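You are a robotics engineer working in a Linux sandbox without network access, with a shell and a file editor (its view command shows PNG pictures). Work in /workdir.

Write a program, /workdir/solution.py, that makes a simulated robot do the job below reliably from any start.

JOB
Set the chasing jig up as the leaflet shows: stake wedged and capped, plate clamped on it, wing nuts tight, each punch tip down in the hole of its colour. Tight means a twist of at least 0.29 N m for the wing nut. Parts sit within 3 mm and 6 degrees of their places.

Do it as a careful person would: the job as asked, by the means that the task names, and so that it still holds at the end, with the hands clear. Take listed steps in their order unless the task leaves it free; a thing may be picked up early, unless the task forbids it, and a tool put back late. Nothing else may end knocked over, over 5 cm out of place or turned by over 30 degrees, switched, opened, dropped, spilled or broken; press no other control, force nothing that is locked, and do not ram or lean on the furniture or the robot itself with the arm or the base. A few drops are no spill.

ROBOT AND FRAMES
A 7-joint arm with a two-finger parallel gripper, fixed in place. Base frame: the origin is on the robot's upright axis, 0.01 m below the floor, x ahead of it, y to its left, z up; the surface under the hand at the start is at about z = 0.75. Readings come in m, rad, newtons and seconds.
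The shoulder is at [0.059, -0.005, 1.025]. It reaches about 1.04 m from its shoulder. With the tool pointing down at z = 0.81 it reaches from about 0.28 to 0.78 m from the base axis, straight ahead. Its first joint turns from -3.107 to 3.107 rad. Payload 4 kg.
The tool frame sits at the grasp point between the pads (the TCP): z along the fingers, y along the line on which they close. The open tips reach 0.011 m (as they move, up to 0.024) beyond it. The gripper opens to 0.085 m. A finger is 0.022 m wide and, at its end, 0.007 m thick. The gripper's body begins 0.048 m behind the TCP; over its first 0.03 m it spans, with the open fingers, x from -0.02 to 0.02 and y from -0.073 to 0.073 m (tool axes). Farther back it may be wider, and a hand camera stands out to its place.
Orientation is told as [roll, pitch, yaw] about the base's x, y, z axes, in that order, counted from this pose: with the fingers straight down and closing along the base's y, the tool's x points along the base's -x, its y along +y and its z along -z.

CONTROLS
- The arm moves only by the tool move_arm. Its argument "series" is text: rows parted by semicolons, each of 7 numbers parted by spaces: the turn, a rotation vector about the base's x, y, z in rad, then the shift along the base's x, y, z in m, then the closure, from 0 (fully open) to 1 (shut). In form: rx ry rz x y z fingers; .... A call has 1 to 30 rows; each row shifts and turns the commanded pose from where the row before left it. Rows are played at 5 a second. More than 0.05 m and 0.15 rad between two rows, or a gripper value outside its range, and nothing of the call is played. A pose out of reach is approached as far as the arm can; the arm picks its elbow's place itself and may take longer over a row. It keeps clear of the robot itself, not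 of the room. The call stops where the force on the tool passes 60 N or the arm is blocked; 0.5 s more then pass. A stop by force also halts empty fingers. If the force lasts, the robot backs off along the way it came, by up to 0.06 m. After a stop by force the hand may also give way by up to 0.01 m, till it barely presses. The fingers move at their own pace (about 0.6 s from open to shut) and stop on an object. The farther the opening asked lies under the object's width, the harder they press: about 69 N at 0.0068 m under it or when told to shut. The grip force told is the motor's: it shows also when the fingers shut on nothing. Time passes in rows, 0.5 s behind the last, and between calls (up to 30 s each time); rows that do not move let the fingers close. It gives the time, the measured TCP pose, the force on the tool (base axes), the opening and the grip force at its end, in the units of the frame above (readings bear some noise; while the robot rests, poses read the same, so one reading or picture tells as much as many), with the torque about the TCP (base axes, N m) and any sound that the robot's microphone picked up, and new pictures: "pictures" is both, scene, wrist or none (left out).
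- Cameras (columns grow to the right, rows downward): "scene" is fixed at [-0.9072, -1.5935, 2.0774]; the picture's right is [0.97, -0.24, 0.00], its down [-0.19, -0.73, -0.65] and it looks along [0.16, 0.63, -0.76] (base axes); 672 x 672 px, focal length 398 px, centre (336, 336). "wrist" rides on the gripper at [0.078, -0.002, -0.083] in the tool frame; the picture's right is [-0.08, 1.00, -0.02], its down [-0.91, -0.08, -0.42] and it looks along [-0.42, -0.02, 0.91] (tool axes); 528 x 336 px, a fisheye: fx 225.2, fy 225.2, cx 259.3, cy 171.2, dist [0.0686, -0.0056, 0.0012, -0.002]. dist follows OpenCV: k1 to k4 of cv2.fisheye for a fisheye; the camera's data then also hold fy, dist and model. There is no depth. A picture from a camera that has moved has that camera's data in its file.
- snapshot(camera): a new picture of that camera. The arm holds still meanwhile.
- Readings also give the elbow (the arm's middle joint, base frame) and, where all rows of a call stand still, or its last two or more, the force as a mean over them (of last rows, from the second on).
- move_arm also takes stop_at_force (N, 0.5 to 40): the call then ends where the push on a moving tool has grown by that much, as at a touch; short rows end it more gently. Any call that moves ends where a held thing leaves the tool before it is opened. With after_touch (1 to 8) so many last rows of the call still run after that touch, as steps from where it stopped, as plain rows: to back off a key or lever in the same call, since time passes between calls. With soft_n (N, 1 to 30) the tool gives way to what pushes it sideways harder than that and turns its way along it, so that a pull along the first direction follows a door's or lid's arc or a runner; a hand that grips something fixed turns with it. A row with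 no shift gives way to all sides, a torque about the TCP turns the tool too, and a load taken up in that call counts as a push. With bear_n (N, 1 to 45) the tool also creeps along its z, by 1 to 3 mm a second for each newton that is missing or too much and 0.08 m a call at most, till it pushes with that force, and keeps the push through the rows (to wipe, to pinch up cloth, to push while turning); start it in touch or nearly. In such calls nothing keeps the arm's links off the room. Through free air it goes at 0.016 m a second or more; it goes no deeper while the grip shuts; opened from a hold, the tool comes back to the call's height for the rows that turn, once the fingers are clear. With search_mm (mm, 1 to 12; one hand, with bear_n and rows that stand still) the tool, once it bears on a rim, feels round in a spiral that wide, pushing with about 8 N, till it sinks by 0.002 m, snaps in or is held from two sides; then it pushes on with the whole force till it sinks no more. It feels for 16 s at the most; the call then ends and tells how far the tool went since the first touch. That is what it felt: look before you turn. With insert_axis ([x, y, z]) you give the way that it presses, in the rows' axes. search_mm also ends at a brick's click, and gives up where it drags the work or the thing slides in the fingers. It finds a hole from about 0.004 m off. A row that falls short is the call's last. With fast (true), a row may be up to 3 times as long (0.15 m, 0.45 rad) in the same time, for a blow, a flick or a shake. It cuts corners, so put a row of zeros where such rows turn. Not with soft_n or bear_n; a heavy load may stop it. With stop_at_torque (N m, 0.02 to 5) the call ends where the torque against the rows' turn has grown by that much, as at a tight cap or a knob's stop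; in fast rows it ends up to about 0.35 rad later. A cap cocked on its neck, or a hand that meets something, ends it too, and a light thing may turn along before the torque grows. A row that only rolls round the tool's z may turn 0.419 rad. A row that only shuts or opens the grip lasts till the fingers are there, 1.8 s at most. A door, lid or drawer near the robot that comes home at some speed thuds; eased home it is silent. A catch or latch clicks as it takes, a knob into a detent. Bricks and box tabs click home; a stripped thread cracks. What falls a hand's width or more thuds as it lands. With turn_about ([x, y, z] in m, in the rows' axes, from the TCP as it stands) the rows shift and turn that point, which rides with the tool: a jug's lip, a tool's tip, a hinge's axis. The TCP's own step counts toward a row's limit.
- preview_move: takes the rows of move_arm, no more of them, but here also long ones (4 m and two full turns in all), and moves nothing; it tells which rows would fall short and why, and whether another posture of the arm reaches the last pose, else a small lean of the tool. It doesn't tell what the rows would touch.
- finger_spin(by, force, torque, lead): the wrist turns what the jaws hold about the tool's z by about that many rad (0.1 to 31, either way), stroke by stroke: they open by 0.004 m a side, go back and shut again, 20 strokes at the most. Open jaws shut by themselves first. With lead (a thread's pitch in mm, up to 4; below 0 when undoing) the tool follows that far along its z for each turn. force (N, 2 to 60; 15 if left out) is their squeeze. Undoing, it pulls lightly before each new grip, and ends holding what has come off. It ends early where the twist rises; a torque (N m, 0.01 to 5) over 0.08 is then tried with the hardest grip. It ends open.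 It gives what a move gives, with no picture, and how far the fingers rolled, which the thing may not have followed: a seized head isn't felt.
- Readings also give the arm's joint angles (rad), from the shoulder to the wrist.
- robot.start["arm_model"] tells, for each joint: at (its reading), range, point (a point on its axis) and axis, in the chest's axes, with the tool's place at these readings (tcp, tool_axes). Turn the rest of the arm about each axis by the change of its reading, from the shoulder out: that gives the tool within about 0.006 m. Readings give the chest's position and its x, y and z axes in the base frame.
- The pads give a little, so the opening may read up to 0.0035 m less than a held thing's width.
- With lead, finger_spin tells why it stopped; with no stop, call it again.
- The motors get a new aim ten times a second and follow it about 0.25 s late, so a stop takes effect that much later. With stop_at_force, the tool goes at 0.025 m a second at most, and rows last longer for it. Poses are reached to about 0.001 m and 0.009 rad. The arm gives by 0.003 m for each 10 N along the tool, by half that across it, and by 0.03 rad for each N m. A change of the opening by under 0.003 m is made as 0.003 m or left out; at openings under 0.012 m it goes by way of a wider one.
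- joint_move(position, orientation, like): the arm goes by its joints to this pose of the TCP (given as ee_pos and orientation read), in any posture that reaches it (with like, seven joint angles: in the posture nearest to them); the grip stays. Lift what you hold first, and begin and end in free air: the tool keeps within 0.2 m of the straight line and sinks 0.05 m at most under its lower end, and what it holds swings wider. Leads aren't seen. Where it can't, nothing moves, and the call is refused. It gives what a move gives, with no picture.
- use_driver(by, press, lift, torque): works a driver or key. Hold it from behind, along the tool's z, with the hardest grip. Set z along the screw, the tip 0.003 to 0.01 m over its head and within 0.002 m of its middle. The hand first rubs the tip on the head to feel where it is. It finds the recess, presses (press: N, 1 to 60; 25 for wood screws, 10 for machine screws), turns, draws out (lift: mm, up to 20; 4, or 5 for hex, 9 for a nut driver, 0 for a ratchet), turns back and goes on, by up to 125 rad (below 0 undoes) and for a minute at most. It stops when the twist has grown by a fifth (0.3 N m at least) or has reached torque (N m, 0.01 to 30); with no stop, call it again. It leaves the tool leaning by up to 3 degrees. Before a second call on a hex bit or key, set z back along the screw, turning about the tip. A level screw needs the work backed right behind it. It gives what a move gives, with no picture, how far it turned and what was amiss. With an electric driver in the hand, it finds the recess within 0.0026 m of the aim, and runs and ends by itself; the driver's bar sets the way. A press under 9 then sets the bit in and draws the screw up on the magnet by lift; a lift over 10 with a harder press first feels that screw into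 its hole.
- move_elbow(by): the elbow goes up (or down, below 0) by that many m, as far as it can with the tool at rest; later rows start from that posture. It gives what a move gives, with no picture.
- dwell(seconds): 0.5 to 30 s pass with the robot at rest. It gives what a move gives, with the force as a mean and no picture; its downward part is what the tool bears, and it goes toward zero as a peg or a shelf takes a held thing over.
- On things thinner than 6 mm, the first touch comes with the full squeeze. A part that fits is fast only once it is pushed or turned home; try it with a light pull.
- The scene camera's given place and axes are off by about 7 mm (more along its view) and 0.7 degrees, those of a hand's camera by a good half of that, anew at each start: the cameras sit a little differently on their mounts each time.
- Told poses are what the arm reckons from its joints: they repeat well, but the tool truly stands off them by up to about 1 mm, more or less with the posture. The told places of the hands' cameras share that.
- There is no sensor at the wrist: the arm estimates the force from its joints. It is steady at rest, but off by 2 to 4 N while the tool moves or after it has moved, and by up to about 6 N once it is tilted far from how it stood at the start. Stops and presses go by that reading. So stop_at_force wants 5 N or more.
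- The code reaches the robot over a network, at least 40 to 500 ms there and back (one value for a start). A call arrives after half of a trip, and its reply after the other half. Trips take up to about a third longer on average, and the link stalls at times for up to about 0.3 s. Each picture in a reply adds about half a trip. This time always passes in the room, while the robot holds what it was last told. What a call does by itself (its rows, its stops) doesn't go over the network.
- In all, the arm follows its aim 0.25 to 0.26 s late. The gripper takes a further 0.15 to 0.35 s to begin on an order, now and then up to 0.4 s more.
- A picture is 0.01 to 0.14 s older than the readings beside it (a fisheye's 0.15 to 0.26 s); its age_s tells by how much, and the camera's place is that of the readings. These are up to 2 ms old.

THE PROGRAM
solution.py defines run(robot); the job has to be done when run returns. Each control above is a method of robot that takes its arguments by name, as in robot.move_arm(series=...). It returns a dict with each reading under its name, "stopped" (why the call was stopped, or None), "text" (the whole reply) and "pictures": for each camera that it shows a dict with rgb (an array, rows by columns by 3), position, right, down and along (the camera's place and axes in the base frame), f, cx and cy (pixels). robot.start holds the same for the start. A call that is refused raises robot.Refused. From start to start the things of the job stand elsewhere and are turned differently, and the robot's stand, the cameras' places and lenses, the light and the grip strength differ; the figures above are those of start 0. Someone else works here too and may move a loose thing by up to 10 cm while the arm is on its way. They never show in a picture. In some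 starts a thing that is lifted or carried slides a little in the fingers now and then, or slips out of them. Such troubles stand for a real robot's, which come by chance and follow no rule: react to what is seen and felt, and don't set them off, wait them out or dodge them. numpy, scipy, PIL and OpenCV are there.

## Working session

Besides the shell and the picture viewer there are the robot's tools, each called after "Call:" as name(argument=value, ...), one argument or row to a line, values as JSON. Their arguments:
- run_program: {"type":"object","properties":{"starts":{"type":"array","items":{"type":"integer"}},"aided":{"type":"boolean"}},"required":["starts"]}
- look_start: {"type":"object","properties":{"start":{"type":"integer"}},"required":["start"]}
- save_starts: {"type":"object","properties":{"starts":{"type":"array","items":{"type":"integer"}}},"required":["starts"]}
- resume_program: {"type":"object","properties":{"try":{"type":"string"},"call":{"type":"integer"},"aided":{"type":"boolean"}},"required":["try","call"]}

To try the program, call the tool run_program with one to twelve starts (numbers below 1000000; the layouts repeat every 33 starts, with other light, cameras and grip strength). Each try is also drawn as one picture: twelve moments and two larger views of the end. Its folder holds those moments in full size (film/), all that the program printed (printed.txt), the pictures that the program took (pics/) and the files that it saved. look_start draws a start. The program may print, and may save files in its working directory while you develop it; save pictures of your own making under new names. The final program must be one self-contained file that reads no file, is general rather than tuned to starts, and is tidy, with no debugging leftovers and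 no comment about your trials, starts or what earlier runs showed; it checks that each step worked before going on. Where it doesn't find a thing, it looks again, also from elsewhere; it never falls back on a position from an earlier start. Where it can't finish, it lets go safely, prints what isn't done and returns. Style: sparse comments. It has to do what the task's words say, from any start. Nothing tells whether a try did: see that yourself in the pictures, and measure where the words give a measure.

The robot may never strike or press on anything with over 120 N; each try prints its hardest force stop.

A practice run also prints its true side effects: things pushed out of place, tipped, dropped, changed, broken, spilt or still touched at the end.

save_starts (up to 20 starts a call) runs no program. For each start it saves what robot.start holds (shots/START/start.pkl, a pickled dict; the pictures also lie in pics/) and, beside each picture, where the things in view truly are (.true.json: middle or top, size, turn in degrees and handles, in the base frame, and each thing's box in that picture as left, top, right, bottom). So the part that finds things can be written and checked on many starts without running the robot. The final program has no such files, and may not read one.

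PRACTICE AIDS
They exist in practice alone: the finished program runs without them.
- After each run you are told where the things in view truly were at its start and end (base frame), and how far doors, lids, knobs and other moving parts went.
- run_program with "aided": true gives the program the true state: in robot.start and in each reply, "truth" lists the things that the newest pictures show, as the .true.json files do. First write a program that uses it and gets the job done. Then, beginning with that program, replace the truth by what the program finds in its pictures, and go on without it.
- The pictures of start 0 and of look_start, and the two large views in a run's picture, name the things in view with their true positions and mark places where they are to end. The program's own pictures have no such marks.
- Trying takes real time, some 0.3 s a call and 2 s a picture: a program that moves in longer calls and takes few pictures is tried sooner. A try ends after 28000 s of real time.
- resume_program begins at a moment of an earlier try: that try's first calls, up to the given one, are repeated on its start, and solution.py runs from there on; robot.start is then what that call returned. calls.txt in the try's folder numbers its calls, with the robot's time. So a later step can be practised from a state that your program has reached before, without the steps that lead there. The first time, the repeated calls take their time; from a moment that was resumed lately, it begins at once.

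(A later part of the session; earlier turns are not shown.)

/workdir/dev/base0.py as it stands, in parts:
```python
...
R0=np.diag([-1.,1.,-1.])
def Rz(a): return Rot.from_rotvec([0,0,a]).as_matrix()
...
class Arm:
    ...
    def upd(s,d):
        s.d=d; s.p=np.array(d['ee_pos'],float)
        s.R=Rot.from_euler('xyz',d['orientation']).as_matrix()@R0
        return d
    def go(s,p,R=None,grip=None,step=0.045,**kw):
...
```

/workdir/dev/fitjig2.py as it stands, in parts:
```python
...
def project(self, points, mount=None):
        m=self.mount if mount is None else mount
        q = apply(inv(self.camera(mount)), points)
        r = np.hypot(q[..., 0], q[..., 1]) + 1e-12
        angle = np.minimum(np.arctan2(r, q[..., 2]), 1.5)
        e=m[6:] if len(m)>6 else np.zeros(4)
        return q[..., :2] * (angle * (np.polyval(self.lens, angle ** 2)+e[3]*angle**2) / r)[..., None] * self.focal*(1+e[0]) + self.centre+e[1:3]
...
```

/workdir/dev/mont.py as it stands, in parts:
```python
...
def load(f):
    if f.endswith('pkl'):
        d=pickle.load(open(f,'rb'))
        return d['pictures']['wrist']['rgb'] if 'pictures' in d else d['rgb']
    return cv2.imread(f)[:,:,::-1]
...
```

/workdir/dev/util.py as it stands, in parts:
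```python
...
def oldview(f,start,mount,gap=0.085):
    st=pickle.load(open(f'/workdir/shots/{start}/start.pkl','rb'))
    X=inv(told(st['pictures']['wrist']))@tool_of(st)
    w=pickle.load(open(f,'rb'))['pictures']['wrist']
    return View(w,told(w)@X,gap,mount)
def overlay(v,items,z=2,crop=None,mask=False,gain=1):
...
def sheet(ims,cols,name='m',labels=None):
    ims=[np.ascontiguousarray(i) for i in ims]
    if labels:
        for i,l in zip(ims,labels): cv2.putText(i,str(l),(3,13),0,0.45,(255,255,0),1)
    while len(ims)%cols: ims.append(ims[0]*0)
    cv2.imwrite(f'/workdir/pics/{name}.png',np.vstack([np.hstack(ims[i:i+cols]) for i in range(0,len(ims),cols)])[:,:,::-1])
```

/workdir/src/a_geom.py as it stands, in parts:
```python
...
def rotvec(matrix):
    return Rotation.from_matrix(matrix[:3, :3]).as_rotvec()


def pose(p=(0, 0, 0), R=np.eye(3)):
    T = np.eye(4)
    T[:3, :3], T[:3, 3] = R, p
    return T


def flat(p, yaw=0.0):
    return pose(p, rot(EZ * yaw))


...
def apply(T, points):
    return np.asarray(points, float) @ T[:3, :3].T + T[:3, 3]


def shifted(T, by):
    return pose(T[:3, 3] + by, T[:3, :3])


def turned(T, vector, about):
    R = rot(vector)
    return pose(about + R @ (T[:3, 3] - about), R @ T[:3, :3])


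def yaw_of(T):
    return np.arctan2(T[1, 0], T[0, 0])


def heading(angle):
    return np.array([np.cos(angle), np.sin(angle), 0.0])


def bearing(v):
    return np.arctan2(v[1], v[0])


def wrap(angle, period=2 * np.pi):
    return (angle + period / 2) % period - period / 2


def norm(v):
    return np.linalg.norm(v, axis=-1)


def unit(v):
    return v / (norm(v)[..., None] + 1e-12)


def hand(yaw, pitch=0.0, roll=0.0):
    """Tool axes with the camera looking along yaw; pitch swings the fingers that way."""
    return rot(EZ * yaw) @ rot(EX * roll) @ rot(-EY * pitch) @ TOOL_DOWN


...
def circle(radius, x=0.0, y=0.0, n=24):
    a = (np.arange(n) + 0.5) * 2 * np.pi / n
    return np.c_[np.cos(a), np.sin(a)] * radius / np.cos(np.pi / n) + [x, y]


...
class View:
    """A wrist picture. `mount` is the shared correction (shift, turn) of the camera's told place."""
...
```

```bash
cd /workdir; cat dev/base0.py > solution.py; cat >> solution.py <<'E'
def run(robot):
    a=Arm(robot)
    def m(s,**k):
        d=a.upd(robot.move_arm(series=s,**k)); print(s[:60],'|',d['time'],d['ee_pos'],d['orientation'],d['ft_force'],d['finger_gap'],d['grip_force'],d['stopped']); return d
    a.go([0.45,-0.35,1.0],Rz(-1.0)@R0)
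    a.go([0.55,-0.40,0.85],Rz(-2.0)@R0); print(a.d['text'])
    for i in range(3): m('0 0 0 0 0 0 0')
    for i in range(8): m('0 0 0 0.0002 0 0 0')
    for i in range(8): m('0 0 0 -0.0002 0 0 0')
    for i in range(6): m('0 0 0 0 0.0003 0 0')
    for i in range(6): m('0 0 0 0 -0.0003 0 0')
    for i in range(5): m('0.002 0 0 0 0 0 0')
    for i in range(5): m('-0.002 0 0 0 0 0 0')
    for g in [.1,.2,.3,.4,.5,.6,.7,.8,.85,.9,.95,1,.9,.8,.5,1]: m('0 0 0 0 0 0 %g'%g)
    print(robot.preview_move(series='0 0 0 0.1 0 0 1;0 0 0 0.2 0 0 1;0 0 3 -0.3 0 0 1'))
    print(robot.preview_move(series='0 0 0 0.1 0 0 1;0 0 3 -0.1 0 0 1'))
    print(robot.preview_move(series='0 0 0 0.1 0 0 1'))
    m('0 0 0 0 0 -0.035 1;0 0 0 0 0 -0.035 1')
    d=m(';'.join(['0 0 0 0 0 -0.001 1']*25),stop_at_force=6); print(d)
    for i in range(3): m('0 0 0 0 0 0 1')
    for i in range(6): m('0 0 0 0 0 -0.001 1')
    for i in range(10): m('0 0 0 0 0 0.001 1')
    print(robot.dwell(seconds=0.5))
E
```

```text
(no output)
```

Call:
run_program(
  starts=[4],
  aided=true,
)

```text
start 4: the program ran to its end; ended at 79 s after 84 calls; force stops 0; side effects: none; picture: runs/005_start4/film.png
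truly, at the start (base frame, m): round steel stake middle [0.642, 0.143, 0.778], turned 40.0 degrees; pale wedge middle [0.564, 0.533, 0.751], turned 111.0 degrees; leather cap middle [0.713, 0.476, 0.75], turned 64.0 degrees; fish scale plate middle [0.392, 0.344, 0.75], turned -87.0 degrees; clamp dog middle [0.391, -0.248, 0.746], turned -92.0 degrees; clamp dog middle [0.444, -0.419, 0.746], turned 107.0 degrees; clamp dog middle [0.429, -0.324, 0.746], turned -168.0 degrees; red banded punch middle [0.486, -0.24, 0.794], turned 153.0 degrees; yellow banded punch middle [0.485, -0.197, 0.794], turned -121.0 degrees; green banded punch middle [0.484, -0.111, 0.794], turned -101.0 degrees; blue banded punch middle [0.485, -0.154, 0.794], turned -74.0 degrees; wing nut middle [0.351, -0.173, 0.749], turned -106.0 degrees; wing nut middle [0.579, -0.089, 0.749], turned 122.0 degrees; wing nut middle [0.579, -0.271, 0.749], turned -178.0 degrees; punch stand middle [0.485, -0.175, 0.766], turned -89.0 degrees
truly, at the end (base frame, m): round steel stake middle [0.642, 0.143, 0.778], turned 40.0 degrees; pale wedge middle [0.564, 0.533, 0.751], turned 111.0 degrees; leather cap middle [0.713, 0.476, 0.75], turned 64.0 degrees; fish scale plate middle [0.392, 0.344, 0.75], turned -87.0 degrees; clamp dog middle [0.391, -0.248, 0.746], turned -92.0 degrees; clamp dog middle [0.444, -0.419, 0.746], turned 107.0 degrees; clamp dog middle [0.429, -0.324, 0.746], turned -168.0 degrees; red banded punch middle [0.486, -0.24, 0.794], turned 153.0 degrees; yellow banded punch middle [0.485, -0.197, 0.794], turned -121.0 degrees; wing nut middle [0.351, -0.173, 0.749], turned -106.0 degrees; wing nut middle [0.579, -0.271, 0.749], turned -178.0 degrees; punch stand middle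 [0.485, -0.175, 0.766], turned -89.0 degrees; chasing beater middle [0.823, -0.241, 0.762], turned -31.0 degrees
w': [0.4671, -0.059, 1.1138], 'chest position': [-0.0, 0.0001, 1.0247], 'chest axes': [[1.0, 0.0, 0.0], [0.0, 1.0, 0.0], [0.0, 0.0, 1.0]], 'truth': [{'name': 'round steel stake', 'centre': [0.642, 0.143, 0.778], 'size': [0.049, 0.049, 0.075], 'yaw': 40.0, 'tilt': 0, 'foot_top_z': [0.741, 0.816]}, {'name': 'pale wedge', 'centre': [0.564, 0.533, 0.751], 'size': [0.012, 0.121, 0.02], 'yaw': 111.0, 'tilt': 0, 'foot_top_z': [0.741, 0.761]}, {'name': 'leather cap', 'centre': [0.713, 0.476, 0.75], 'size': [0.057, 0.057, 0.017], 'yaw': 64.0, 'tilt': 0, 'foot_top_z': [0.741, 0.758]}, {'name': 'fish scale plate', 'centre': [0.392, 0.344, 0.75], 'size': [0.159, 0.155, 0.018], 'yaw': -87.0, 'tilt': 0, 'foot_top_z': [0.741, 0.759]}, {'name': 'clamp dog', 'centre': [0.391, -0.248, 0.746], 'size': [0.05, 0.021, 0.01], 'yaw': -92.0, 'tilt': 0, 'foot_top_z': [0.741, 0.751]}, {'name': 'clamp dog', 'centre': [0.444, -0.419, 0.746], 'size': [0.05, 0.021, 0.01], 'yaw': 107.0, 'tilt': 0, 'foot_top_z': [0.741, 0.751]}, {'name': 'clamp dog', 'centre': [0.429, -0.324, 0.746], 'size': [0.05, 0.021, 0.01], 'yaw': -168.0, 'tilt': 0, 'foot_top_z': [0.741, 0.751]}, {'name': 'red banded punch', 'centre': [0.486, -0.24, 0.794], 'size': [0.012, 0.012, 0.095], 'yaw': 153.0, 'tilt': 0, 'foot_top_z': [0.747, 0.842]}, {'name': 'yellow banded punch', 'centre': [0.485, -0.197, 0.794], 'size': [0.012, 0.012, 0.095], 'yaw': -121.0, 'tilt': 0, 'foot_top_z': [0.747, 0.842]}, {'name': 'green banded punch', 'centre': [0.484, -0.111, 0.794], 'size': [0.012, 0.012, 0.095], 'yaw': -101.0, 'tilt': 0, 'foot_top_z': [0.747, 0.842]}, {'name': 'blue banded punch', 'centre': [0.485, -0.154, 0.794], 'size': [0.012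, 0.012, 0.095], 'yaw': -74.0, 'tilt': 0, 'foot_top_z': [0.747, 0.842]}, {'name': 'wing nut', 'centre': [0.351, -0.173, 0.749], 'size': [0.039, 0.016, 0.02], 'yaw': -106.0, 'tilt': 90, 'foot_top_z': [0.741, 0.756]}, {'name': 'wing nut', 'centre': [0.579, -0.089, 0.749], 'size': [0.039, 0.016, 0.02], 'yaw': 122.0, 'tilt': 90, 'foot_top_z': [0.741, 0.756]}, {'name': 'wing nut', 'centre': [0.579, -0.271, 0.749], 'size': [0.039, 0.016, 0.02], 'yaw': -178.0, 'tilt': 90, 'foot_top_z': [0.741, 0.756]}, {'name': 'punch stand', 'centre': [0.485, -0.175, 0.766], 'size': [0.179, 0.058, 0.051], 'yaw': -89.0, 'tilt': 0, 'foot_top_z': [0.741, 0.791]}, {'name': 'chasing beater', 'centre': [0.823, -0.241, 0.762], 'size': [0.271, 0.043, 0.041], 'yaw': -31.0, 'tilt': 90, 'foot_top_z': [0.741, 0.784]}], 'pictures': {}}
```

```bash
cd /workdir; sed 's/0 0 0 0 0 -0.001 1;.*|/touch|/' $(ls -d runs/* | tail -1)/printed.txt | tr -d ',' | head -71 | cut -c1-900
```

```text
time: 4.1
ee_pos: [0.4897 -0.3701 0.9405]
orientation: [-0.002 0.002 -1.398]
ft_force: [0.5 0.8 1.8]
torque: [-0.07 0.04 0.18]
finger_gap: 0.0851
grip_force: 0.1
joint angles: [-0.185 1.353 2.005 1.223 -1.496 2.051 -3.063]
elbow: [0.462 -0.09 1.1112]
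out of reach approached as far as the arm can: row 4 (row 4: joint 6 7 at its end (1 is at the shoulder); short by 0.019 m and 0.105 rad)
joints allow a turn about the tool's z of: [0.0 -6.109]
chest position: [-0.0 0.0001 1.0247]
chest axes: [[1.0 0.0 0.0] [0.0 1.0 0.0] [0.0 0.0 1.0]]
0 0 0 0 0 0 0 | 4.9 [0.4897 -0.3701 0.9403] [0.0 0.003 -1.398] [0.6 0.6 1.8] 0.0851 0.1 None
0 0 0 0 0 0 0 | 5.6 [0.4897 -0.3701 0.9404] [0.0 0.003 -1.398] [0.5 0.5 1.9] 0.0851 0.2 None
0 0 0 0 0 0 0 | 6.4 [0.4897 -0.3701 0.9403] [0.0 0.003 -1.398] [0.6 0.6 1.8] 0.0851 0.0 None
0 0 0 0.0002 0 0 0 | 7.2 [0.4897 -0.3701 0.9403] [0.0 0.003 -1.398] [0.6 0.6 1.7] 0.0851 0.1 None
0 0 0 0.0002 0 0 0 | 7.9 [0.4897 -0.3701 0.9403] [0.0 0.003 -1.398] [0.4 0.6 1.8] 0.0851 0.1 None
0 0 0 0.0002 0 0 0 | 8.7 [0.4897 -0.3701 0.9403] [0.0 0.003 -1.398] [0.6 0.7 1.9] 0.0851 0.1 None
0 0 0 0.0002 0 0 0 | 9.4 [0.4897 -0.3701 0.9403] [0.0 0.003 -1.398] [0.6 0.5 1.8] 0.0851 0.1 None
0 0 0 0.0002 0 0 0 | 10.2 [0.4906 -0.3689 0.9405] [0.0 0.003 -1.398] [0.1 -0.3 1.4] 0.0851 0.1 None
0 0 0 0.0002 0 0 0 | 10.9 [0.4906 -0.369 0.9405] [0.0 0.003 -1.398] [0.3 -0.1 1.4] 0.0851 0.0 None
0 0 0 0.0002 0 0 0 | 12.4 [0.4905 -0.3701 0.9401] [0.0 0.003 -1.389] [0.0 -0.1 1.1] 0.0851 0.1 None
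0 0 0 0.0002 0 0 0 | 14.0 [0.4904 -0.37 0.9405] [0.0 -0.001 -1.396] [0.6 0.0 1.2] 0.0851 0.0 None
0 0 0 -0.0002 0 0 0 | 14.7 [0.4904 -0.3701 0.9406] [0.0 -0.001 -1.396] [0.5 -0.1 1.0] 0.0851 0.2 None
0 0 0 -0.0002 0 0 0 | 15.7 [0.4904 -0.3701 0.9405] [0.0 -0.001 -1.396] [0.6 0.1 1.0] 0.0851 0.0 None
0 0 0 -0.0002 0 0 0 | 16.5 [0.4904 -0.3701 0.9405] [0.0 -0.001 -1.396] [0.5 0.0 1.0] 0.0851 0.0 None
0 0 0 -0.0002 0 0 0 | 17.2 [0.4904 -0.3701 0.9405] [0.0 -0.001 -1.396] [0.5 -0.1 1.0] 0.0851 0.0 None
0 0 0 -0.0002 0 0 0 | 18.0 [0.4904 -0.3701 0.9405] [0.0 -0.001 -1.396] [0.6 0.1 1.0] 0.0851 0.1 None
0 0 0 -0.0002 0 0 0 | 18.7 [0.4904 -0.3701 0.9405] [0.0 -0.001 -1.396] [0.6 0.0 1.2] 0.0851 0.1 None
0 0 0 -0.0002 0 0 0 | 19.5 [0.4904 -0.3701 0.9405] [0.0 -0.001 -1.396] [0.6 0.0 1.0] 0.0851 0.0 None
0 0 0 -0.0002 0 0 0 | 20.2 [0.4894 -0.3701 0.9405] [0.0 -0.001 -1.396] [1.1 0.1 1.1] 0.0851 0.1 None
0 0 0 0 0.0003 0 0 | 21.0 [0.4894 -0.37 0.9405] [0.0 -0.001 -1.396] [1.1 0.0 1.1] 0.0851 0.1 None
0 0 0 0 0.0003 0 0 | 21.8 [0.4892 -0.3693 0.9403] [0.0 -0.001 -1.396] [1.0 0.5 1.0] 0.0851 0.1 None
0 0 0 0 0.0003 0 0 | 22.5 [0.4893 -0.3691 0.9403] [0.0 -0.001 -1.396] [0.9 0.2 1.0] 0.0851 0.2 None
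0 0 0 0 0.0003 0 0 | 23.3 [0.4893 -0.3692 0.9403] [0.0 -0.001 -1.396] [1.2 0.1 1.1] 0.0851 0.0 None
0 0 0 0 0.0003 0 0 | 24.0 [0.4893 -0.3691 0.9403] [0.0 -0.001 -1.396] [1.1 0.3 1.2] 0.0851 0.2 None
0 0 0 0 0.0003 0 0 | 24.8 [0.4903 -0.3681 0.9405] [0.0 -0.001 -1.396] [0.7 0.0 1.5] 0.0851 0.1 None
0 0 0 0 -0.0003 0 0 | 25.5 [0.4902 -0.3681 0.9405] [0.0 -0.001 -1.396] [0.7 0.0 1.7] 0.0851 0.1 None
0 0 0 0 -0.0003 0 0 | 26.3 [0.4902 -0.3691 0.9403] [0.0 -0.001 -1.396] [0.5 0.2 1.5] 0.0851 0.0 None
0 0 0 0 -0.0003 0 0 | 27.1 [0.4902 -0.3691 0.9405] [0.0 -0.001 -1.396] [0.6 0.1 1.7] 0.0851 0.1 None
0 0 0 0 -0.0003 0 0 | 27.8 [0.4902 -0.3691 0.9404] [0.0 -0.001 -1.396] [0.7 0.2 1.6] 0.0851 0.1 None
0 0 0 0 -0.0003 0 0 | 28.6 [0.4902 -0.3691 0.9404] [0.0 -0.001 -1.396] [0.7 0.3 1.8] 0.0851 0.0 None
0 0 0 0 -0.0003 0 0 | 29.3 [0.4894 -0.3703 0.9401] [0.0 -0.001 -1.396] [1.3 0.9 1.4] 0.0851 0.0 None
0.002 0 0 0 0 0 0 | 30.1 [0.4895 -0.3703 0.9403] [0.0 -0.001 -1.396] [1.3 1.0 1.4] 0.0851 0.2 None
0.002 0 0 0 0 0 0 | 30.9 [0.4895 -0.3703 0.9402] [0.0 -0.001 -1.396] [1.2 1.0 1.4] 0.0851 0.0 None
0.002 0 0 0 0 0 0 | 31.6 [0.4895 -0.3703 0.9402] [0.0 0.007 -1.397] [0.6 0.5 0.8] 0.0851 0.1 None
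0.002 0 0 0 0 0 0 | 32.4 [0.4895 -0.3704 0.9403] [0.0 0.007 -1.397] [0.4 0.5 0.8] 0.0851 0.0 None
0.002 0 0 0 0 0 0 | 33.1 [0.4895 -0.3703 0.9402] [0.0 0.007 -1.397] [0.6 0.5 1.0] 0.0851 0.1 None
-0.002 0 0 0 0 0 0 | 34.8 [0.4892 -0.3707 0.9401] [0.0 0.007 -1.397] [0.5 1.5 0.6] 0.0851 0.1 None
-0.002 0 0 0 0 0 0 | 36.3 [0.4892 -0.3706 0.9402] [0.0 0.007 -1.397] [0.5 1.6 0.6] 0.0851 0.1 None
-0.002 0 0 0 0 0 0 | 37.1 [0.4892 -0.3706 0.9402] [0.0 0.007 -1.397] [0.5 1.5 0.5] 0.0851 0.1 None
-0.002 0 0 0 0 0 0 | 37.8 [0.4892 -0.3706 0.9402] [0.0 0.007 -1.397] [0.5 1.7 0.6] 0.0851 0.0 None
-0.002 0 0 0 0 0 0 | 38.6 [0.4892 -0.3706 0.9402] [0.0 -0.004 -1.396] [0.8 0.6 1.5] 0.0851 0.0 None
0 0 0 0 0 0 0.1 | 39.8 [0.4892 -0.3706 0.9402] [0.0 -0.002 -1.396] [1.0 0.7 1.3] 0.0771 0.1 None
0 0 0 0 0 0 0.2 | 40.9 [0.4892 -0.3706 0.9402] [0.0 -0.002 -1.396] [1.0 0.5 1.4] 0.068 0.1 None
0 0 0 0 0 0 0.3 | 42.1 [0.4892 -0.3706 0.9402] [0.0 -0.002 -1.396] [1.0 0.5 1.2] 0.06 0.0 None
0 0 0 0 0 0 0.4 | 43.2 [0.4892 -0.3706 0.9402] [0.0 -0.002 -1.396] [0.9 0.5 1.3] 0.0512 0.0 None
0 0 0 0 0 0 0.5 | 44.4 [0.4892 -0.3706 0.9402] [0.0 -0.002 -1.396] [0.9 0.5 1.2] 0.0419 0.0 None
0 0 0 0 0 0 0.6 | 45.3 [0.4892 -0.3706 0.9402] [0.0 -0.002 -1.396] [1.1 0.7 1.4] 0.0339 0.0 None
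0 0 0 0 0 0 0.7 | 46.5 [0.4892 -0.3706 0.9402] [0.0 -0.002 -1.396] [1.2 0.5 1.1] 0.0253 0.0 None
0 0 0 0 0 0 0.8 | 47.6 [0.4892 -0.3706 0.9402] [0.0 -0.002 -1.396] [1.0 0.6 1.3] 0.0173 0.0 None
0 0 0 0 0 0 0.85 | 48.7 [0.4892 -0.3706 0.9402] [0.0 -0.002 -1.396] [1.0 0.6 1.2] 0.0131 0.1 None
0 0 0 0 0 0 0.9 | 49.7 [0.4892 -0.3706 0.9402] [0.0 -0.002 -1.396] [1.1 0.5 1.1] 0.0083 0.0 None
0 0 0 0 0 0 0.95 | 50.9 [0.4892 -0.3706 0.9402] [0.0 -0.002 -1.396] [1.0 0.5 1.0] 0.0032 0.1 None
0 0 0 0 0 0 1 | 52.1 [0.4892 -0.3706 0.9402] [0.0 -0.002 -1.396] [0.9 0.5 1.1] 0.0 28.8 None
0 0 0 0 0 0 0.9 | 53.6 [0.4892 -0.3706 0.9402] [0.0 -0.002 -1.396] [1.1 0.5 1.4] 0.008 0.1 None
0 0 0 0 0 0 0.8 | 54.7 [0.4892 -0.3706 0.9402] [0.0 -0.002 -1.396] [1.0 0.5 1.3] 0.0168 0.0 None
0 0 0 0 0 0 0.5 | 55.9 [0.4892 -0.3706 0.9402] [0.0 -0.002 -1.396] [1.0 0.4 1.5] 0.0429 0.0 None
0 0 0 0 0 0 1 | 57.2 [0.4892 -0.3706 0.9402] [0.0 -0.002 -1.396] [1.0 0.4 1.1] 0.0 28.7 None
{'stopped': None 'text': 'would fall short: row 1 2 3 (row 1: joint 6 7 at its end (1 is at the shoulder); short by 0.099 m and 0.0 rad; another posture of the arm reaches the last pose)' 'would fall short': 'row 1 2 3 (row 1: joint 6 7 at its end (1 is at the shoulder); short by 0.099 m and 0.0 rad; another posture of the arm reaches the last pose)' 'truth': [{'name': 'round steel stake' 'centre': [0.642 0.143 0.778] 'size': [0.049 0.049 0.075] 'yaw': 40.0 'tilt': 0 'foot_top_z': [0.741 0.816]} {'name': 'pale wedge' 'centre': [0.564 0.533 0.751] 'size': [0.012 0.121 0.02] 'yaw': 111.0 'tilt': 0 'foot_top_z': [0.741 0.761]} {'name': 'leather cap' 'centre': [0.713 0.476 0.75] 'size': [0.057 0.057 0.017] 'yaw': 64.0 'tilt': 0 'foot_top_z': [0.741 0.758]} {'name': 'fish scale plate' 'centre': [0.392 0.344 0.75] 'size': [0.159 0.155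 0.018] 'yaw': -87.0 'tilt': 0 'foot_top_z': [0.741 0.759]} 
```

```bash
cd /workdir; cat > src/c_arm.py <<'E'


# ---------------------------------------------------------------- arm

SHOULDER = np.array([0.06, 0.0, 1.025])
UPPER_ARM, FOREARM, WRIST = 0.4208, 0.3143, 0.3095
OPEN = 0.085


class Trouble(Exception):
    """A step did not work."""


def wrist_of(T):
    return T[:3, 3] - T[:3, 2] * WRIST - SHOULDER


def angle_about(a, b, axis):
    return np.arctan2((np.cross(a, b) * axis).sum(-1), (a * b).sum(-1))


def posture(T):
    """Strain and joint angles of the easiest elbow-up posture for a tool pose."""
    w, z = wrist_of(T), T[:3, 2]
    d = norm(w)
    if not 0.262 < d < 0.728 or norm(w[:2]) < 0.2:
        return np.inf, None
    swivel = np.arange(-48, 49, 6) * DEG
    side = unit(np.cross(EZ, w))
    lift = np.arccos((UPPER_ARM ** 2 + d ** 2 - FOREARM ** 2) / (2 * UPPER_ARM * d))
    out = np.cos(swivel)[:, None] * np.cross(w / d, side) + np.sin(swivel)[:, None] * side
    upper = np.cos(lift) * w / d + np.sin(lift) * out
    fore = unit(w - upper * UPPER_ARM)
    axis2, axis4, axis6 = unit(np.cross(EZ, upper)), unit(np.cross(upper, fore)), unit(np.cross(fore, z))
    q = np.c_[np.arctan2(upper[:, 1], upper[:, 0]), np.arccos(upper[:, 2]), -angle_about(axis2, axis4, upper),
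              angle_about(upper, fore, axis4), -angle_about(axis4, axis6, fore), angle_about(fore, z, axis6),
              -angle_about(axis6, -T[:3, 1], z)]
    near = np.c_[(q[:, 5] - 1.7) / 0.27, (0.6 - q[:, 5]) / 0.3, (np.abs(q[:, 6]) - 2.55) / 0.4,
                 (np.abs(q[:, 4]) - 1.5) / 0.7]
    strain = swivel ** 2 * 2 + (np.maximum(near, 0) ** 2).sum(1) + max(0, (d - 0.68) / 0.05) ** 2
    strain[near.max(axis=1) > 1] = np.inf
    return strain.min(), q[strain.argmin()]


def split_pose(T, last_joint):
    """Bearing, radius, height, lean and twist of a pose; the twist unwrapped like the last joint."""
    p = T[:3, 3] - SHOULDER
    R = rot(-EZ * bearing(p)) @ T[:3, :3]
    lean = unit(np.cross(-EZ, R[:, 2])) * np.arccos(np.clip(-R[2, 2], -1, 1))
    twist = np.pi - yaw_of(rot(-lean) @ R @ TOOL_DOWN)
    return np.array([bearing(p), norm(p[:2]), T[2, 3], lean[0], lean[1], last_joint + wrap(twist - last_joint)])


def join_pose(v):
    R = rot(EZ * v[0]) @ rot([v[3], v[4], 0]) @ hand(np.pi - v[5])
    return pose(SHOULDER * [1, 1, 0] + heading(v[0]) * v[1] + EZ * v[2], R)


def within_reach(T, limit):
    w = wrist_of(T)
    far = np.sqrt(max(limit ** 2 - w[2] ** 2, 0.0))
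    near = np.sqrt(max(0.265 ** 2 - w[2] ** 2, 0.2 ** 2))
    return shifted(T, heading(bearing(w)) * (np.clip(norm(w[:2]), near, far) - norm(w[:2])))


def between(A, B, step=0.045, turn=0.14):
    shift, vector = B[:3, 3] - A[:3, 3], rotvec(B[:3, :3] @ A[:3, :3].T)
    n = int(max(1, np.ceil(norm(shift) / step), np.ceil(norm(vector) / turn)))
    return [pose(A[:3, 3] + shift * t, rot(vector * t) @ A[:3, :3]) for t in np.arange(1, n + 1) / n]


def arc(A, last_joint, B, height):
    """Poses that rise from A to a height, swing round the base and sink to B."""
    a, b = split_pose(A, last_joint), split_pose(B, posture(B)[1][6])
    high_a, high_b = a.copy(), b.copy()
    high_a[2], high_b[2] = max(a[2], height), max(b[2], height)
    limit = max(0.71, norm(wrist_of(A)), norm(wrist_of(B)))
    poses = []
    for u, v in ((a, high_a), (high_a, high_b), (high_b, b)):
        d = v - u
        n = int(np.ceil(max(norm(d[:3] * [max(u[1], v[1]), 1, 1]) / 0.04, (abs(d[0] - d[5]) + norm(d[3:5])) / 0.13)))
        poses += [within_reach(join_pose(u + d * (i + 1) / n), limit) for i in range(n)]
    return poses[:-1] + [B]


def series(start, poses, closure):
    rows = []
    for A, B in zip([start] + poses, poses):
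        row = np.r_[rotvec(B[:3, :3] @ A[:3, :3].T), B[:3, 3] - A[:3, 3], closure]
        rows.append(" ".join(f"{v:.6f}" for v in row))
    return "; ".join(rows)


class Arm:
    """The robot's controls, worked with absolute poses. `aim` follows the commanded pose."""

    def __init__(self, robot):
        self.robot, self.closure, self.mount = robot, 0.0, np.zeros(6)
        self.note(robot.start)
        self.aim = self.tool

    def note(self, reply):
        self.reply = reply
        self.tool = pose(reply["ee_pos"], Rotation.from_euler("xyz", reply["orientation"]).as_matrix() @ TOOL_DOWN)
        self.gap, self.force = reply["finger_gap"], np.array(reply["ft_force"])
        self.last_joint = reply["joint angles"][6]
        return reply

    def play(self, poses, **options):
        """Moves through the poses; False where it was stopped or fell short."""
        for i in range(0, len(poses), 30):
            part = poses[i:i + 30]
            reply = self.note(self.robot.move_arm(series=series(self.aim, part, self.closure), **options))
            if reply["stopped"] or "out of reach" in reply["text"]:
                self.aim = self.tool
                return False
            self.aim = self.tool if "bear_n" in options else part[-1]
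        return True

    def line(self, T, step=0.045, rest=0, **options):
        return self.play(between(self.aim, T, step) + [T] * rest, **options)

    def trim(self, share):
        """In free air: draws the believed aim towards the measured pose."""
        vector = rotvec(self.tool[:3, :3] @ self.aim[:3, :3].T)
        self.aim = pose(self.aim[:3, 3] + share * (self.tool[:3, 3] - self.aim[:3, 3]),
                        rot(share * vector) @ self.aim[:3, :3])

    def can_follow(self, poses):
        poses = poses[::-1][::len(poses) // 30 + 1][::-1]
        return "would fall short" not in self.robot.preview_move(series=series(self.aim, poses, self.closure))

    def jaws(self, gap):
        self.closure = float(np.clip(1 - gap / OPEN, 0, 1))
        self.play([self.aim])

    def look(self):
        self.play([self.aim], pictures="wrist")
        return View(self.reply["pictures"]["wrist"], self.tool, self.gap, self.mount)
E
cat > dev/hooks.py <<'E'

# ---- dev hooks
import pickle, time
np.set_printoptions(precision=4,suppress=True,linewidth=200)
_log=open('log.txt','w'); _calls=[0]; _truth=[None]
def log(*a): print('[%d]'%_calls[0],*a,file=_log,flush=True)
class Spy:
    def __init__(s,r): s._r=r; s.start=r.start; s.Refused=r.Refused; s._f=open('trace.txt','w'); _truth[0]=r.start.get('truth')
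    def __getattr__(s,n):
        f=getattr(s._r,n)
        def g(**k):
            _calls[0]+=1
            try: d=f(**k)
            except s.Refused as e:
                print(_calls[0],n,'REFUSED',e,file=s._f,flush=True); raise
            if d.get('truth'): _truth[0]=d['truth']
            o={a:b for a,b in k.items() if a!='series'}
            if 'series' in k:
                r=np.array([[float(x) for x in row.split()] for row in k['series'].split(';')]); o['n']=len(r); o['d']=(r[:,3:6].sum(0)*1000).round(1).tolist(); o['g']=round(float(85*(1-r[-1,6])),1)
            skip=('text','truth','pictures','chest position','chest axes','elbow','wrist','scene','time')
            print(_calls[0],n,o,'->',' '.join(f'{a[:12]}={b}' for a,b in d.items() if a not in skip and b is not None),file=s._f,flush=True)
            return d
        return g
_look=Arm.look
def _saved_look(self):
    v=_look(self); v.n=_calls[0]
    w=dict(self.reply['pictures']['wrist']); w['png']=cv2.imencode('.png',w.pop('rgb'))[1]
    pickle.dump(dict(w=w,tool=v.tool,gap=v.gap,mount=v.mount.copy(),truth=self.reply.get('truth')),open('v%04d.pkl'%_calls[0],'wb'))
    return v
Arm.look=_saved_look
def truth(name): return [t for t in _truth[0] or [] if name in t['name']]
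def tr(name,near=None):
    L=truth(name)
    if near is not None and L: L=[min(L,key=lambda t:norm(np.array(t['centre'])-near))]
    return [(t['centre'],t['yaw'],t['tilt'],t['foot_top_z']) for t in L]
E
cat >> dev/util.py <<'E'
def loadview(f,mount=None):
    d=pickle.load(open(f,'rb')); w=d['w']; w['rgb']=cv2.imdecode(w['png'],1)
    v=View(w,d['tool'],d['gap'],d['mount'] if mount is None else mount); v.truth=d['truth']; v.n=int(f[-8:-4]); return v
def lastrun(k=1): return sorted(glob.glob('/workdir/runs/*'),key=lambda s:int(s.split('/')[-1].split('_')[0]))[-k]
def rundir(n): return glob.glob('/workdir/runs/%03d_*'%int(n))[0]
E
cat > dev/show.py <<'E'
# usage: show.py RUN cols zoom [view numbers...]
exec(open('/workdir/dev/util.py').read())
r=rundir(sys.argv[1]); fs=[f'{r}/v{int(n):04d}.pkl' for n in sys.argv[4:]] or sorted(glob.glob(r+'/v*.pkl'))
V=[loadview(f) for f in fs]; sheet([overlay(v,[],float(sys.argv[3])) for v in V],int(sys.argv[2]),labels=[v.n for v in V])
E
cat > dev/exp.sh <<'E'
#!/bin/bash
# builds solution.py = library + dev hooks + experiment file(s)
cd /workdir; cat src/[a-y]_*.py dev/hooks.py "$@" > solution.py; python3 -m py_compile solution.py
E
chmod +x dev/exp.sh
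cat > dev/e1.py <<'E'
def run(robot):
    a=Arm(Spy(robot))
    T=pose([0.55,-0.40,0.85],hand(-2.0))
    P=arc(a.aim,a.last_joint,T,1.0); log(a.can_follow(P)); log(a.play(P),a.reply['joint angles'],posture(T),posture(a.tool))
    def m(T,**k):
        a.line(T,**k); log((T[:3,3]*1000).round(1),((a.tool-T)[:3,3]*1000).round(1),(rotvec(a.tool@inv(T))*1000).round(0),a.force,a.reply['stopped'])
    m(T)
    for i in list(range(1,7))+list(range(5,-1,-1)): m(shifted(T,EX*i*0.0003))
    for i in range(7):
        U=shifted(T,[i*0.0002,i*0.0003,0]); a.line(shifted(U,EZ*0.01)); m(U)
    for i in range(1,7): m(turned(T,EX*0.002*i,T[:3,3]))
    a.jaws(0); a.line(shifted(T,-EZ*0.075)); m(shifted(T,-EZ*0.095),step=0.001,stop_at_force=6)
    U=a.aim
    for z in [0,-1,-2,-3,-4,-2,0,1,2,3,6]: m(shifted(U,EZ*z*MM))
E
dev/exp.sh dev/e1.py
```

```text
(no output)
```

Call:
run_program(
  starts=[4],
)

```text
start 4: the program ran to its end; ended at 72 s after 53 calls; force stops 0; side effects: none; picture: runs/006_start4/film.png
truly, at the start (base frame, m): round steel stake middle [0.642, 0.143, 0.778], turned 40.0 degrees; pale wedge middle [0.564, 0.533, 0.751], turned 111.0 degrees; leather cap middle [0.713, 0.476, 0.75], turned 64.0 degrees; fish scale plate middle [0.392, 0.344, 0.75], turned -87.0 degrees; clamp dog middle [0.391, -0.248, 0.746], turned -92.0 degrees; clamp dog middle [0.444, -0.419, 0.746], turned 107.0 degrees; clamp dog middle [0.429, -0.324, 0.746], turned -168.0 degrees; red banded punch middle [0.486, -0.24, 0.794], turned 153.0 degrees; yellow banded punch middle [0.485, -0.197, 0.794], turned -121.0 degrees; green banded punch middle [0.484, -0.111, 0.794], turned -101.0 degrees; blue banded punch middle [0.485, -0.154, 0.794], turned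 -74.0 degrees; wing nut middle [0.351, -0.173, 0.749], turned -106.0 degrees; wing nut middle [0.579, -0.089, 0.749], turned 122.0 degrees; wing nut middle [0.579, -0.271, 0.749], turned -178.0 degrees; punch stand middle [0.485, -0.175, 0.766], turned -89.0 degrees
truly, at the end (base frame, m): round steel stake middle [0.642, 0.143, 0.778], turned 40.0 degrees; pale wedge middle [0.564, 0.533, 0.751], turned 111.0 degrees; leather cap middle [0.713, 0.476, 0.75], turned 64.0 degrees; fish scale plate middle [0.392, 0.344, 0.75], turned -87.0 degrees; clamp dog middle [0.391, -0.248, 0.746], turned -92.0 degrees; clamp dog middle [0.444, -0.419, 0.746], turned 107.0 degrees; clamp dog middle [0.429, -0.324, 0.746], turned -168.0 degrees; red banded punch middle [0.486, -0.24, 0.794], turned 153.0 degrees; yellow banded punch middle [0.485, -0.197, 0.794], turned -121.0 degrees; green banded punch middle [0.484, -0.111, 0.794], turned -101.0 degrees; blue banded punch middle [0.485, -0.154, 0.794], turned -74.0 degrees; wing nut middle [0.351, -0.173, 0.749], turned -106.0 degrees; wing nut middle [0.579, -0.089, 0.749], turned 122.0 degrees; wing nut middle [0.579, -0.271, 0.749], turned -178.0 degrees; punch stand middle [0.485, -0.175, 0.766], turned -89.0 degrees; chasing beater middle [0.823, -0.241, 0.762], turned -31.0 degrees
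```

```bash
cd /workdir; cat $(ls -d runs/* | tail -1)/log.txt; head -1 $(ls -d runs/* | tail -1)/trace.txt; head -3 $(ls -d runs/* | tail -1)/calls.txt
```

```text
[1] False
[2] False [0.251, 1.063, 2.066, 1.47, -1.052, 2.049, -3.061] (np.float64(0.0), array([-0.6846,  0.9392, -0.    ,  1.0026,  0.    ,  1.1998,  1.8262])) (np.float64(0.0), array([-0.4765,  0.3193,  0.    ,  1.4407,  0.0004,  1.3787,  2.2201]))
[3] [ 550. -400.  850.] [-95.7 189.8 198. ] [ -2.  -3. 585.] [0.3 0.9 0.4] None
[4] [ 550.3 -400.   850. ] [-94.5 182.9 189.7] [ -4.  -9. 570.] [0.7 0.9 1.2] None
[5] [ 550.6 -400.   850. ] [-93.2 175.6 181.6] [ -6.  -8. 557.] [1.1 1.1 1.6] None
[6] [ 550.9 -400.   850. ] [-93.1 171.6 177.7] [ -8. -17. 548.] [0.2 1.5 1. ] None
[7] [ 551.2 -400.   850. ] [-92.4 168.5 173.2] [-15. -16. 539.] [-0.8  1.3  0.7] None
[8] [ 551.5 -400.   850. ] [-92.1 164.1 169. ] [-14. -15. 532.] [-0.1  0.4  1.1] None
[9] [ 551.8 -400.   850. ] [-92.2 161.1 164.8] [-14. -15. 532.] [0.5 0.8 1.4] None
[10] [ 551.5 -400.   850. ] [-91.4 158.2 162.2] [-15. -24. 523.] [-0.2  1.   1.4] None
[11] [ 551.2 -400.   850. ] [-91.  156.3 158.8] [-15. -24. 523.] [0.4 0.5 1. ] None
[12] [ 550.9 -400.   850. ] [-90.1 153.1 156.2] [-24. -22. 515.] [0.  1.2 1.3] None
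[13] [ 550.6 -400.   850. ] [-89.7 150.7 153.3] [-24. -22. 515.] [0.  1.3 1.5] None
[14] [ 550.3 -400.   850. ] [-88.9 147.8 150.6] [-23. -21. 506.] [0.6 1.5 1.6] None
[15] [ 550. -400.  850.] [-88.6 146.  147.5] [-24. -23. 506.] [1.1 1.1 1.5] None
[17] [ 550. -400.  850.] [-88.1 142.1 143.2] [-25. -31. 497.] [1.3 0.5 1.6] None
[19] [ 550.2 -399.7  850. ] [-87.9 138.5 139.4] [-25. -30. 489.] [0.9 0.5 1.8] None
[21] [ 550.4 -399.4  850. ] [-88.3 134.5 135.9] [-26. -34. 482.] [0.4 1.  1.9] None
[23] [ 550.6 -399.1  850. ] [-87.9 130.9 131.6] [-28. -34. 475.] [-0.4  0.8  1.9] None
[25] [ 550.8 -398.8  850. ] [-87.9 127.5 128.4] [-28. -34. 473.] [0.3 1.4 1.3] None
[27] [ 551.  -398.5  850. ] [-88.  124.1 125. ] [-35. -40. 467.] [0.9 2.  0.6] None
[29] [ 551.2 -398.2  850. ] [-88.7 120.2 121.2] [-36. -45. 462.] [1.2 1.6 1.6] None
[30] [ 550. -400.  850.] [-87.4 121.  119.2] [-38. -45. 462.] [0.  0.4 1.9] None
[31] [ 550. -400.  850.] [-87.1 119.1 117.2] [-40. -46. 454.] [-0.4  0.   1.9] None
[32] [ 550. -400.  850.] [-87.  117.5 115.9] [-42. -46. 454.] [-0.2  0.2  1.4] None
[33] [ 550. -400.  850.] [-86.7 115.4 113.7] [-44. -47. 454.] [-0.1  0.6  1. ] None
[34] [ 550. -400.  850.] [-86.7 114.6 112.5] [-46. -47. 454.] [-0.1  0.8  1.2] None
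[35] [ 550. -400.  850.] [-86.9 113.5 111.5] [-50. -56. 443.] [-0.4  0.7  1.1] None
[42] [ 550. -400.  755.] [-65.2 100.6 120.3] [  6.   6. 525.] [-0.3  1.5  1.8] None
[43] [ 484.8 -299.4  875.3] [0.  0.1 0.2] [0. 0. 0.] [-0.4  1.6  1.8] None
[44] [ 484.8 -299.4  874.3] [0.1 0.2 0.5] [2. 0. 1.] [0.4 0.9 1. ] None
[45] [ 484.8 -299.4  873.3] [0.3 0.4 0.5] [0. 0. 0.] [0.5 0.4 1.3] None
[46] [ 484.8 -299.4  872.3] [0.2 0.3 0.3] [2. 0. 1.] [0.5 0.5 1.4] None
[47] [ 484.8 -299.4  871.3] [0.2 0.5 0.4] [0. 0. 0.] [0.2 0.8 1.5] None
[48] [ 484.8 -299.4  873.3] [ 0.3  0.2 -0.4] [0. 0. 0.] [0.1 0.7 0.8] None
[49] [ 484.8 -299.4  875.3] [ 0.2  0.3 -0.1] [0. 0. 0.] [0.2 0.6 0. ] None
[50] [ 484.8 -299.4  876.3] [0.2 0.3 0.1] [0. 0. 0.] [0.1 0.7 0.1] None
[51] [ 484.8 -299.4  877.3] [ 0.1  0.5 -0.1] [0. 0. 0.] [0.2 0.5 0. ] None
[52] [ 484.8 -299.4  878.3] [ 0.1 -0.1  0. ] [0. 0. 0.] [ 0.3  0.4 -0.5] None
[53] [ 484.8 -299.4  881.3] [-0.1 -0.1  0.4] [0. 0. 0.] [ 0.9  0.6 -0.8] None
1 preview_move {'n': 23, 'd': [122.7, -230.4, -218.1], 'g': 85.0} -> would fall s=row 5, 6, 7, 8, 9, 10, 11, 12, 13, 20, 21, 22, 23 (row 5: joint 6, 7 at its end (1 is at the shoulder); short by 0.014 m and 0.419 rad; another posture of the arm reaches the last pose)
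1 0.1 s preview_move
2 3.1 s move_arm
3 3.8 s move_arm
```

```bash
cd /workdir; sed -i 's/twist = np.pi - yaw_of/twist = np.pi + yaw_of/; s/hand(np.pi - v\[5\])/hand(v[5] - np.pi)/; s/abs(d\[0\] - d\[5\])/abs(d[0] + d[5])/' src/c_arm.py; dev/exp.sh dev/e1.py
```

```text
(no output)
```

Call:
run_program(
  starts=[4],
  aided=true,
)

```text
start 4: the program ran to its end; ended at 48 s after 50 calls; force stops 0; side effects: none; picture: runs/007_start4/film.png
truly, at the start (base frame, m): round steel stake middle [0.642, 0.143, 0.778], turned 40.0 degrees; pale wedge middle [0.564, 0.533, 0.751], turned 111.0 degrees; leather cap middle [0.713, 0.476, 0.75], turned 64.0 degrees; fish scale plate middle [0.392, 0.344, 0.75], turned -87.0 degrees; clamp dog middle [0.391, -0.248, 0.746], turned -92.0 degrees; clamp dog middle [0.444, -0.419, 0.746], turned 107.0 degrees; clamp dog middle [0.429, -0.324, 0.746], turned -168.0 degrees; red banded punch middle [0.486, -0.24, 0.794], turned 153.0 degrees; yellow banded punch middle [0.485, -0.197, 0.794], turned -121.0 degrees; green banded punch middle [0.484, -0.111, 0.794], turned -101.0 degrees; blue banded punch middle [0.485, -0.154, 0.794], turned -74.0 degrees; wing nut middle [0.351, -0.173, 0.749], turned -106.0 degrees; wing nut middle [0.579, -0.089, 0.749], turned 122.0 degrees; wing nut middle [0.579, -0.271, 0.749], turned -178.0 degrees; punch stand middle [0.485, -0.175, 0.766], turned -89.0 degrees
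truly, at the end (base frame, m): round steel stake middle [0.642, 0.143, 0.778], turned 40.0 degrees; pale wedge middle [0.564, 0.533, 0.751], turned 111.0 degrees; leather cap middle [0.713, 0.476, 0.75], turned 64.0 degrees; fish scale plate middle [0.392, 0.344, 0.75], turned -87.0 degrees; clamp dog middle [0.391, -0.248, 0.746], turned -92.0 degrees; clamp dog middle [0.444, -0.419, 0.746], turned 107.0 degrees; clamp dog middle [0.429, -0.324, 0.746], turned -168.0 degrees; wing nut middle [0.579, -0.271, 0.749], turned -178.0 degrees; punch stand middle [0.485, -0.175, 0.766], turned -89.0 degrees; chasing beater middle [0.823, -0.241, 0.762], turned -31.0 degrees
```

```bash
cd /workdir; cat $(ls -d runs/* | tail -1)/log.txt
```

```text
[1] True
[3] True [-0.759, 0.951, -0.178, 0.997, 0.155, 1.21, 1.742] (np.float64(0.0), array([-0.6846,  0.9392, -0.    ,  1.0026,  0.    ,  1.1998,  1.8262])) (np.float64(0.0), array([-0.6833,  0.9413, -0.    ,  1.0004,  0.0011,  1.2037,  1.8265]))
[4] [ 550. -400.  850.] [ 0.1  0.4 -0.8] [2. 4. 2.] [ 1.1 -0.6  1.3] None
[5] [ 550.3 -400.   850. ] [-0.2  0.4 -0.7] [2. 4. 2.] [ 1.2 -0.6  1.2] None
[6] [ 550.6 -400.   850. ] [-0.5  0.4 -0.7] [2. 4. 2.] [ 1.2 -0.5  1.1] None
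[7] [ 550.9 -400.   850. ] [ 0.3  0.7 -0.7] [1. 2. 2.] [ 0.5 -0.6  1. ] None
[8] [ 551.2 -400.   850. ] [-0.2  0.7 -0.9] [2. 4. 2.] [ 0.5 -0.5  0.9] None
[9] [ 551.5 -400.   850. ] [-0.5  0.6 -0.8] [1. 2. 2.] [ 0.4 -0.6  0.9] None
[10] [ 551.8 -400.   850. ] [-0.8  0.6 -0.9] [2. 4. 2.] [ 0.3 -0.5  0.9] None
[11] [ 551.5 -400.   850. ] [-0.5  0.6 -0.9] [2. 4. 2.] [ 0.5 -0.5  1. ] None
[12] [ 551.2 -400.   850. ] [-0.2  0.6 -0.9] [2. 4. 2.] [ 0.4 -0.5  1. ] None
[13] [ 550.9 -400.   850. ] [ 0.1  0.6 -0.9] [2. 4. 2.] [ 0.3 -0.6  0.9] None
[14] [ 550.6 -400.   850. ] [ 0.4  0.6 -0.9] [2. 4. 2.] [ 0.3 -0.6  1. ] None
[15] [ 550.3 -400.   850. ] [-0.4  0.3 -0.8] [2. 4. 2.] [1.  0.  1.5] None
[16] [ 550. -400.  850.] [ 0.   0.4 -0.8] [2. 4. 2.] [ 1.  -0.1  1.6] None
[18] [ 550. -400.  850.] [ 0.1  0.5 -0.9] [2. 4. 2.] [1.  0.7 1.7] None
[20] [ 550.2 -399.7  850. ] [-0.4  0.3 -1.1] [2. 4. 2.] [0.7 0.7 0.8] None
[22] [ 550.4 -399.4  850. ] [-0.5  0.  -0.4] [2. 4. 2.] [0.4 0.7 1.4] None
[24] [ 550.6 -399.1  850. ] [-0.6  0.8 -0.5] [2. 4. 2.] [ 0.9 -0.5  1.6] None
[26] [ 550.8 -398.8  850. ] [-0.9  0.5 -0.7] [2. 4. 2.] [0.4 0.3 1.5] None
[28] [ 551.  -398.5  850. ] [-0.8 -0.2 -1.5] [2. 4. 2.] [0.  0.7 1.4] None
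[30] [ 551.2 -398.2  850. ] [-0.2  0.5 -0.4] [2. 4. 2.] [0.7 1.5 0.5] None
[31] [ 550. -400.  850.] [ 0.1  0.1 -1.4] [-0.  4.  0.] [1.  0.9 0.4] None
[32] [ 550. -400.  850.] [ 0.3  0.3 -1.4] [-2.  4.  2.] [0.9 0.8 0.4] None
[33] [ 550. -400.  850.] [ 0.3  0.3 -1.4] [-4.  4.  2.] [0.9 0.8 0.3] None
[34] [ 550. -400.  850.] [ 0.4  0.  -1.2] [3. 3. 0.] [0.7 0.1 0.7] None
[35] [ 550. -400.  850.] [ 0.3  0.2 -1.4] [1. 3. 2.] [0.9 0.1 0.9] None
[36] [ 550. -400.  850.] [ 0.3  0.2 -1.3] [-1.  3.  2.] [0.8 0.  0.8] None
[39] [ 550. -400.  755.] [-0.4  0.  10. ] [0. 0. 2.] [ 0.2 -0.8  2.8] stopped in row 14: the force on the tool changed by as much as was asked; the commanded pose now lies on the row's line, as far along as the tool got
[40] [ 549.6 -400.   765. ] [ 0.1 -0.1  0. ] [0. 0. 0.] [ 0.6 -1.1  2.4] None
[41] [ 549.6 -400.   764. ] [ 0.1 -0.1  1. ] [0. 0. 0.] [-0.2 -0.7  3.9] None
[42] [ 549.6 -400.   763. ] [ 0.1 -0.1  2. ] [0. 0. 0.] [-0.6 -0.3  5.9] None
[43] [ 549.6 -400.   762. ] [ 0.1 -0.1  3. ] [0. 0. 0.] [-0.8  0.1  7.3] None
[44] [ 549.6 -400.   761. ] [ 0.1 -0.1  4. ] [0. 0. 0.] [-1.6  0.6  9. ] None
[45] [ 549.6 -400.   763. ] [ 0.1 -0.1  2. ] [0. 0. 0.] [-0.4 -0.1  6.2] None
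[46] [ 549.6 -400.   765. ] [ 0.1 -0.1  0. ] [0. 0. 0.] [ 0.7 -1.   3. ] None
[47] [ 549.6 -400.   766. ] [-0.2 -0.2  0.1] [0. 0. 0.] [ 0.1 -0.7  1.3] None
[48] [ 549.6 -400.   767. ] [ 0.  -0.2  0. ] [0. 0. 0.] [ 0.5 -0.6  0.7] None
[49] [ 549.6 -400.   768. ] [ 0.1 -0.2  0.2] [0. 0. 0.] [ 0.4 -0.4  0.5] None
[50] [ 549.6 -400.   771. ] [ 0.4  0.1 -0.1] [0. 0. 0.] [ 0.4 -0.1  0.1] None
```

```bash
cd /workdir; cat >> dev/util.py <<'E'
def ortho(v,T,half,px=400,grid=5,gain=1):
    g=(np.arange(px)-px/2+.5)/px*2*half
    X,Y=np.meshgrid(g,-g); P=apply(T,np.stack([X,Y,0*X],-1)*MM)
    im=np.clip(cv2.remap(v.rgb,v.project(P).astype(np.float32),None,cv2.INTER_CUBIC)*gain,0,255).astype(np.uint8)
    if grid:
      for x in np.arange(-(half//grid)*grid,half,grid):
        for y in np.arange(-(half//grid)*grid,half,grid):
            cv2.circle(im,(int(px/2+x*px/2/half),int(px/2-y*px/2/half)),2 if x==0 or y==0 else 1,(255,0,255) if x==0 or y==0 else (0,255,255),-1)
    return im
E
cat > dev/o.py <<'E'
exec(open('/workdir/dev/util.py').read())
mount=pickle.load(open('dev/j4.pkl','rb'))[5:11]
v=lambda n: oldview(f'runs/004_start4/snap_{n}.pkl',4,mount)
UP=pose(R=rot(EX*np.pi/2))
sheet([ortho(v('nut0'),flat([0.351,-0.173,0.7505],-106*DEG),25),
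ortho(v('nut1'),flat([0.351,-0.173,0.7487],-16*DEG)@UP,25),
ortho(v('nut0'),flat([0.391,-0.248,0.751],-92*DEG),30,gain=2),
ortho(v('nut1'),flat([0.391,-0.248,0.751],-92*DEG),30,gain=2),
ortho(v('wedge1'),flat([0.564,0.533,0.741],21*DEG)@pose([0,-0.006,0])@UP,70,grid=10),
ortho(v('stake2'),flat([0.642,0.143,0.781],220*DEG)@pose([0,-0.011,0])@UP,50,gain=2),
ortho(v('stake2'),flat([0.642,0.143,0.781],220*DEG)@UP,50,gain=2),
ortho(v('punch0'),flat([0.486,-0.24,0.801],-89*DEG)@UP,50),
ortho(v('plate0'),flat([0.392,0.344,0.759],-87*DEG),90,grid=10),
ortho(v('plate1'),flat([0.392,0.344,0.759],-87*DEG),90,grid=10,gain=2),
ortho(v('plate2'),flat([0.392,0.344,0.741],-160*DEG)@UP,90,grid=10,gain=2),
ortho(v('cap1'),flat([0.713,0.476,0.741],-40*DEG)@UP,40),
],4)
E
python3 dev/o.py
```

```text
(no output)
```

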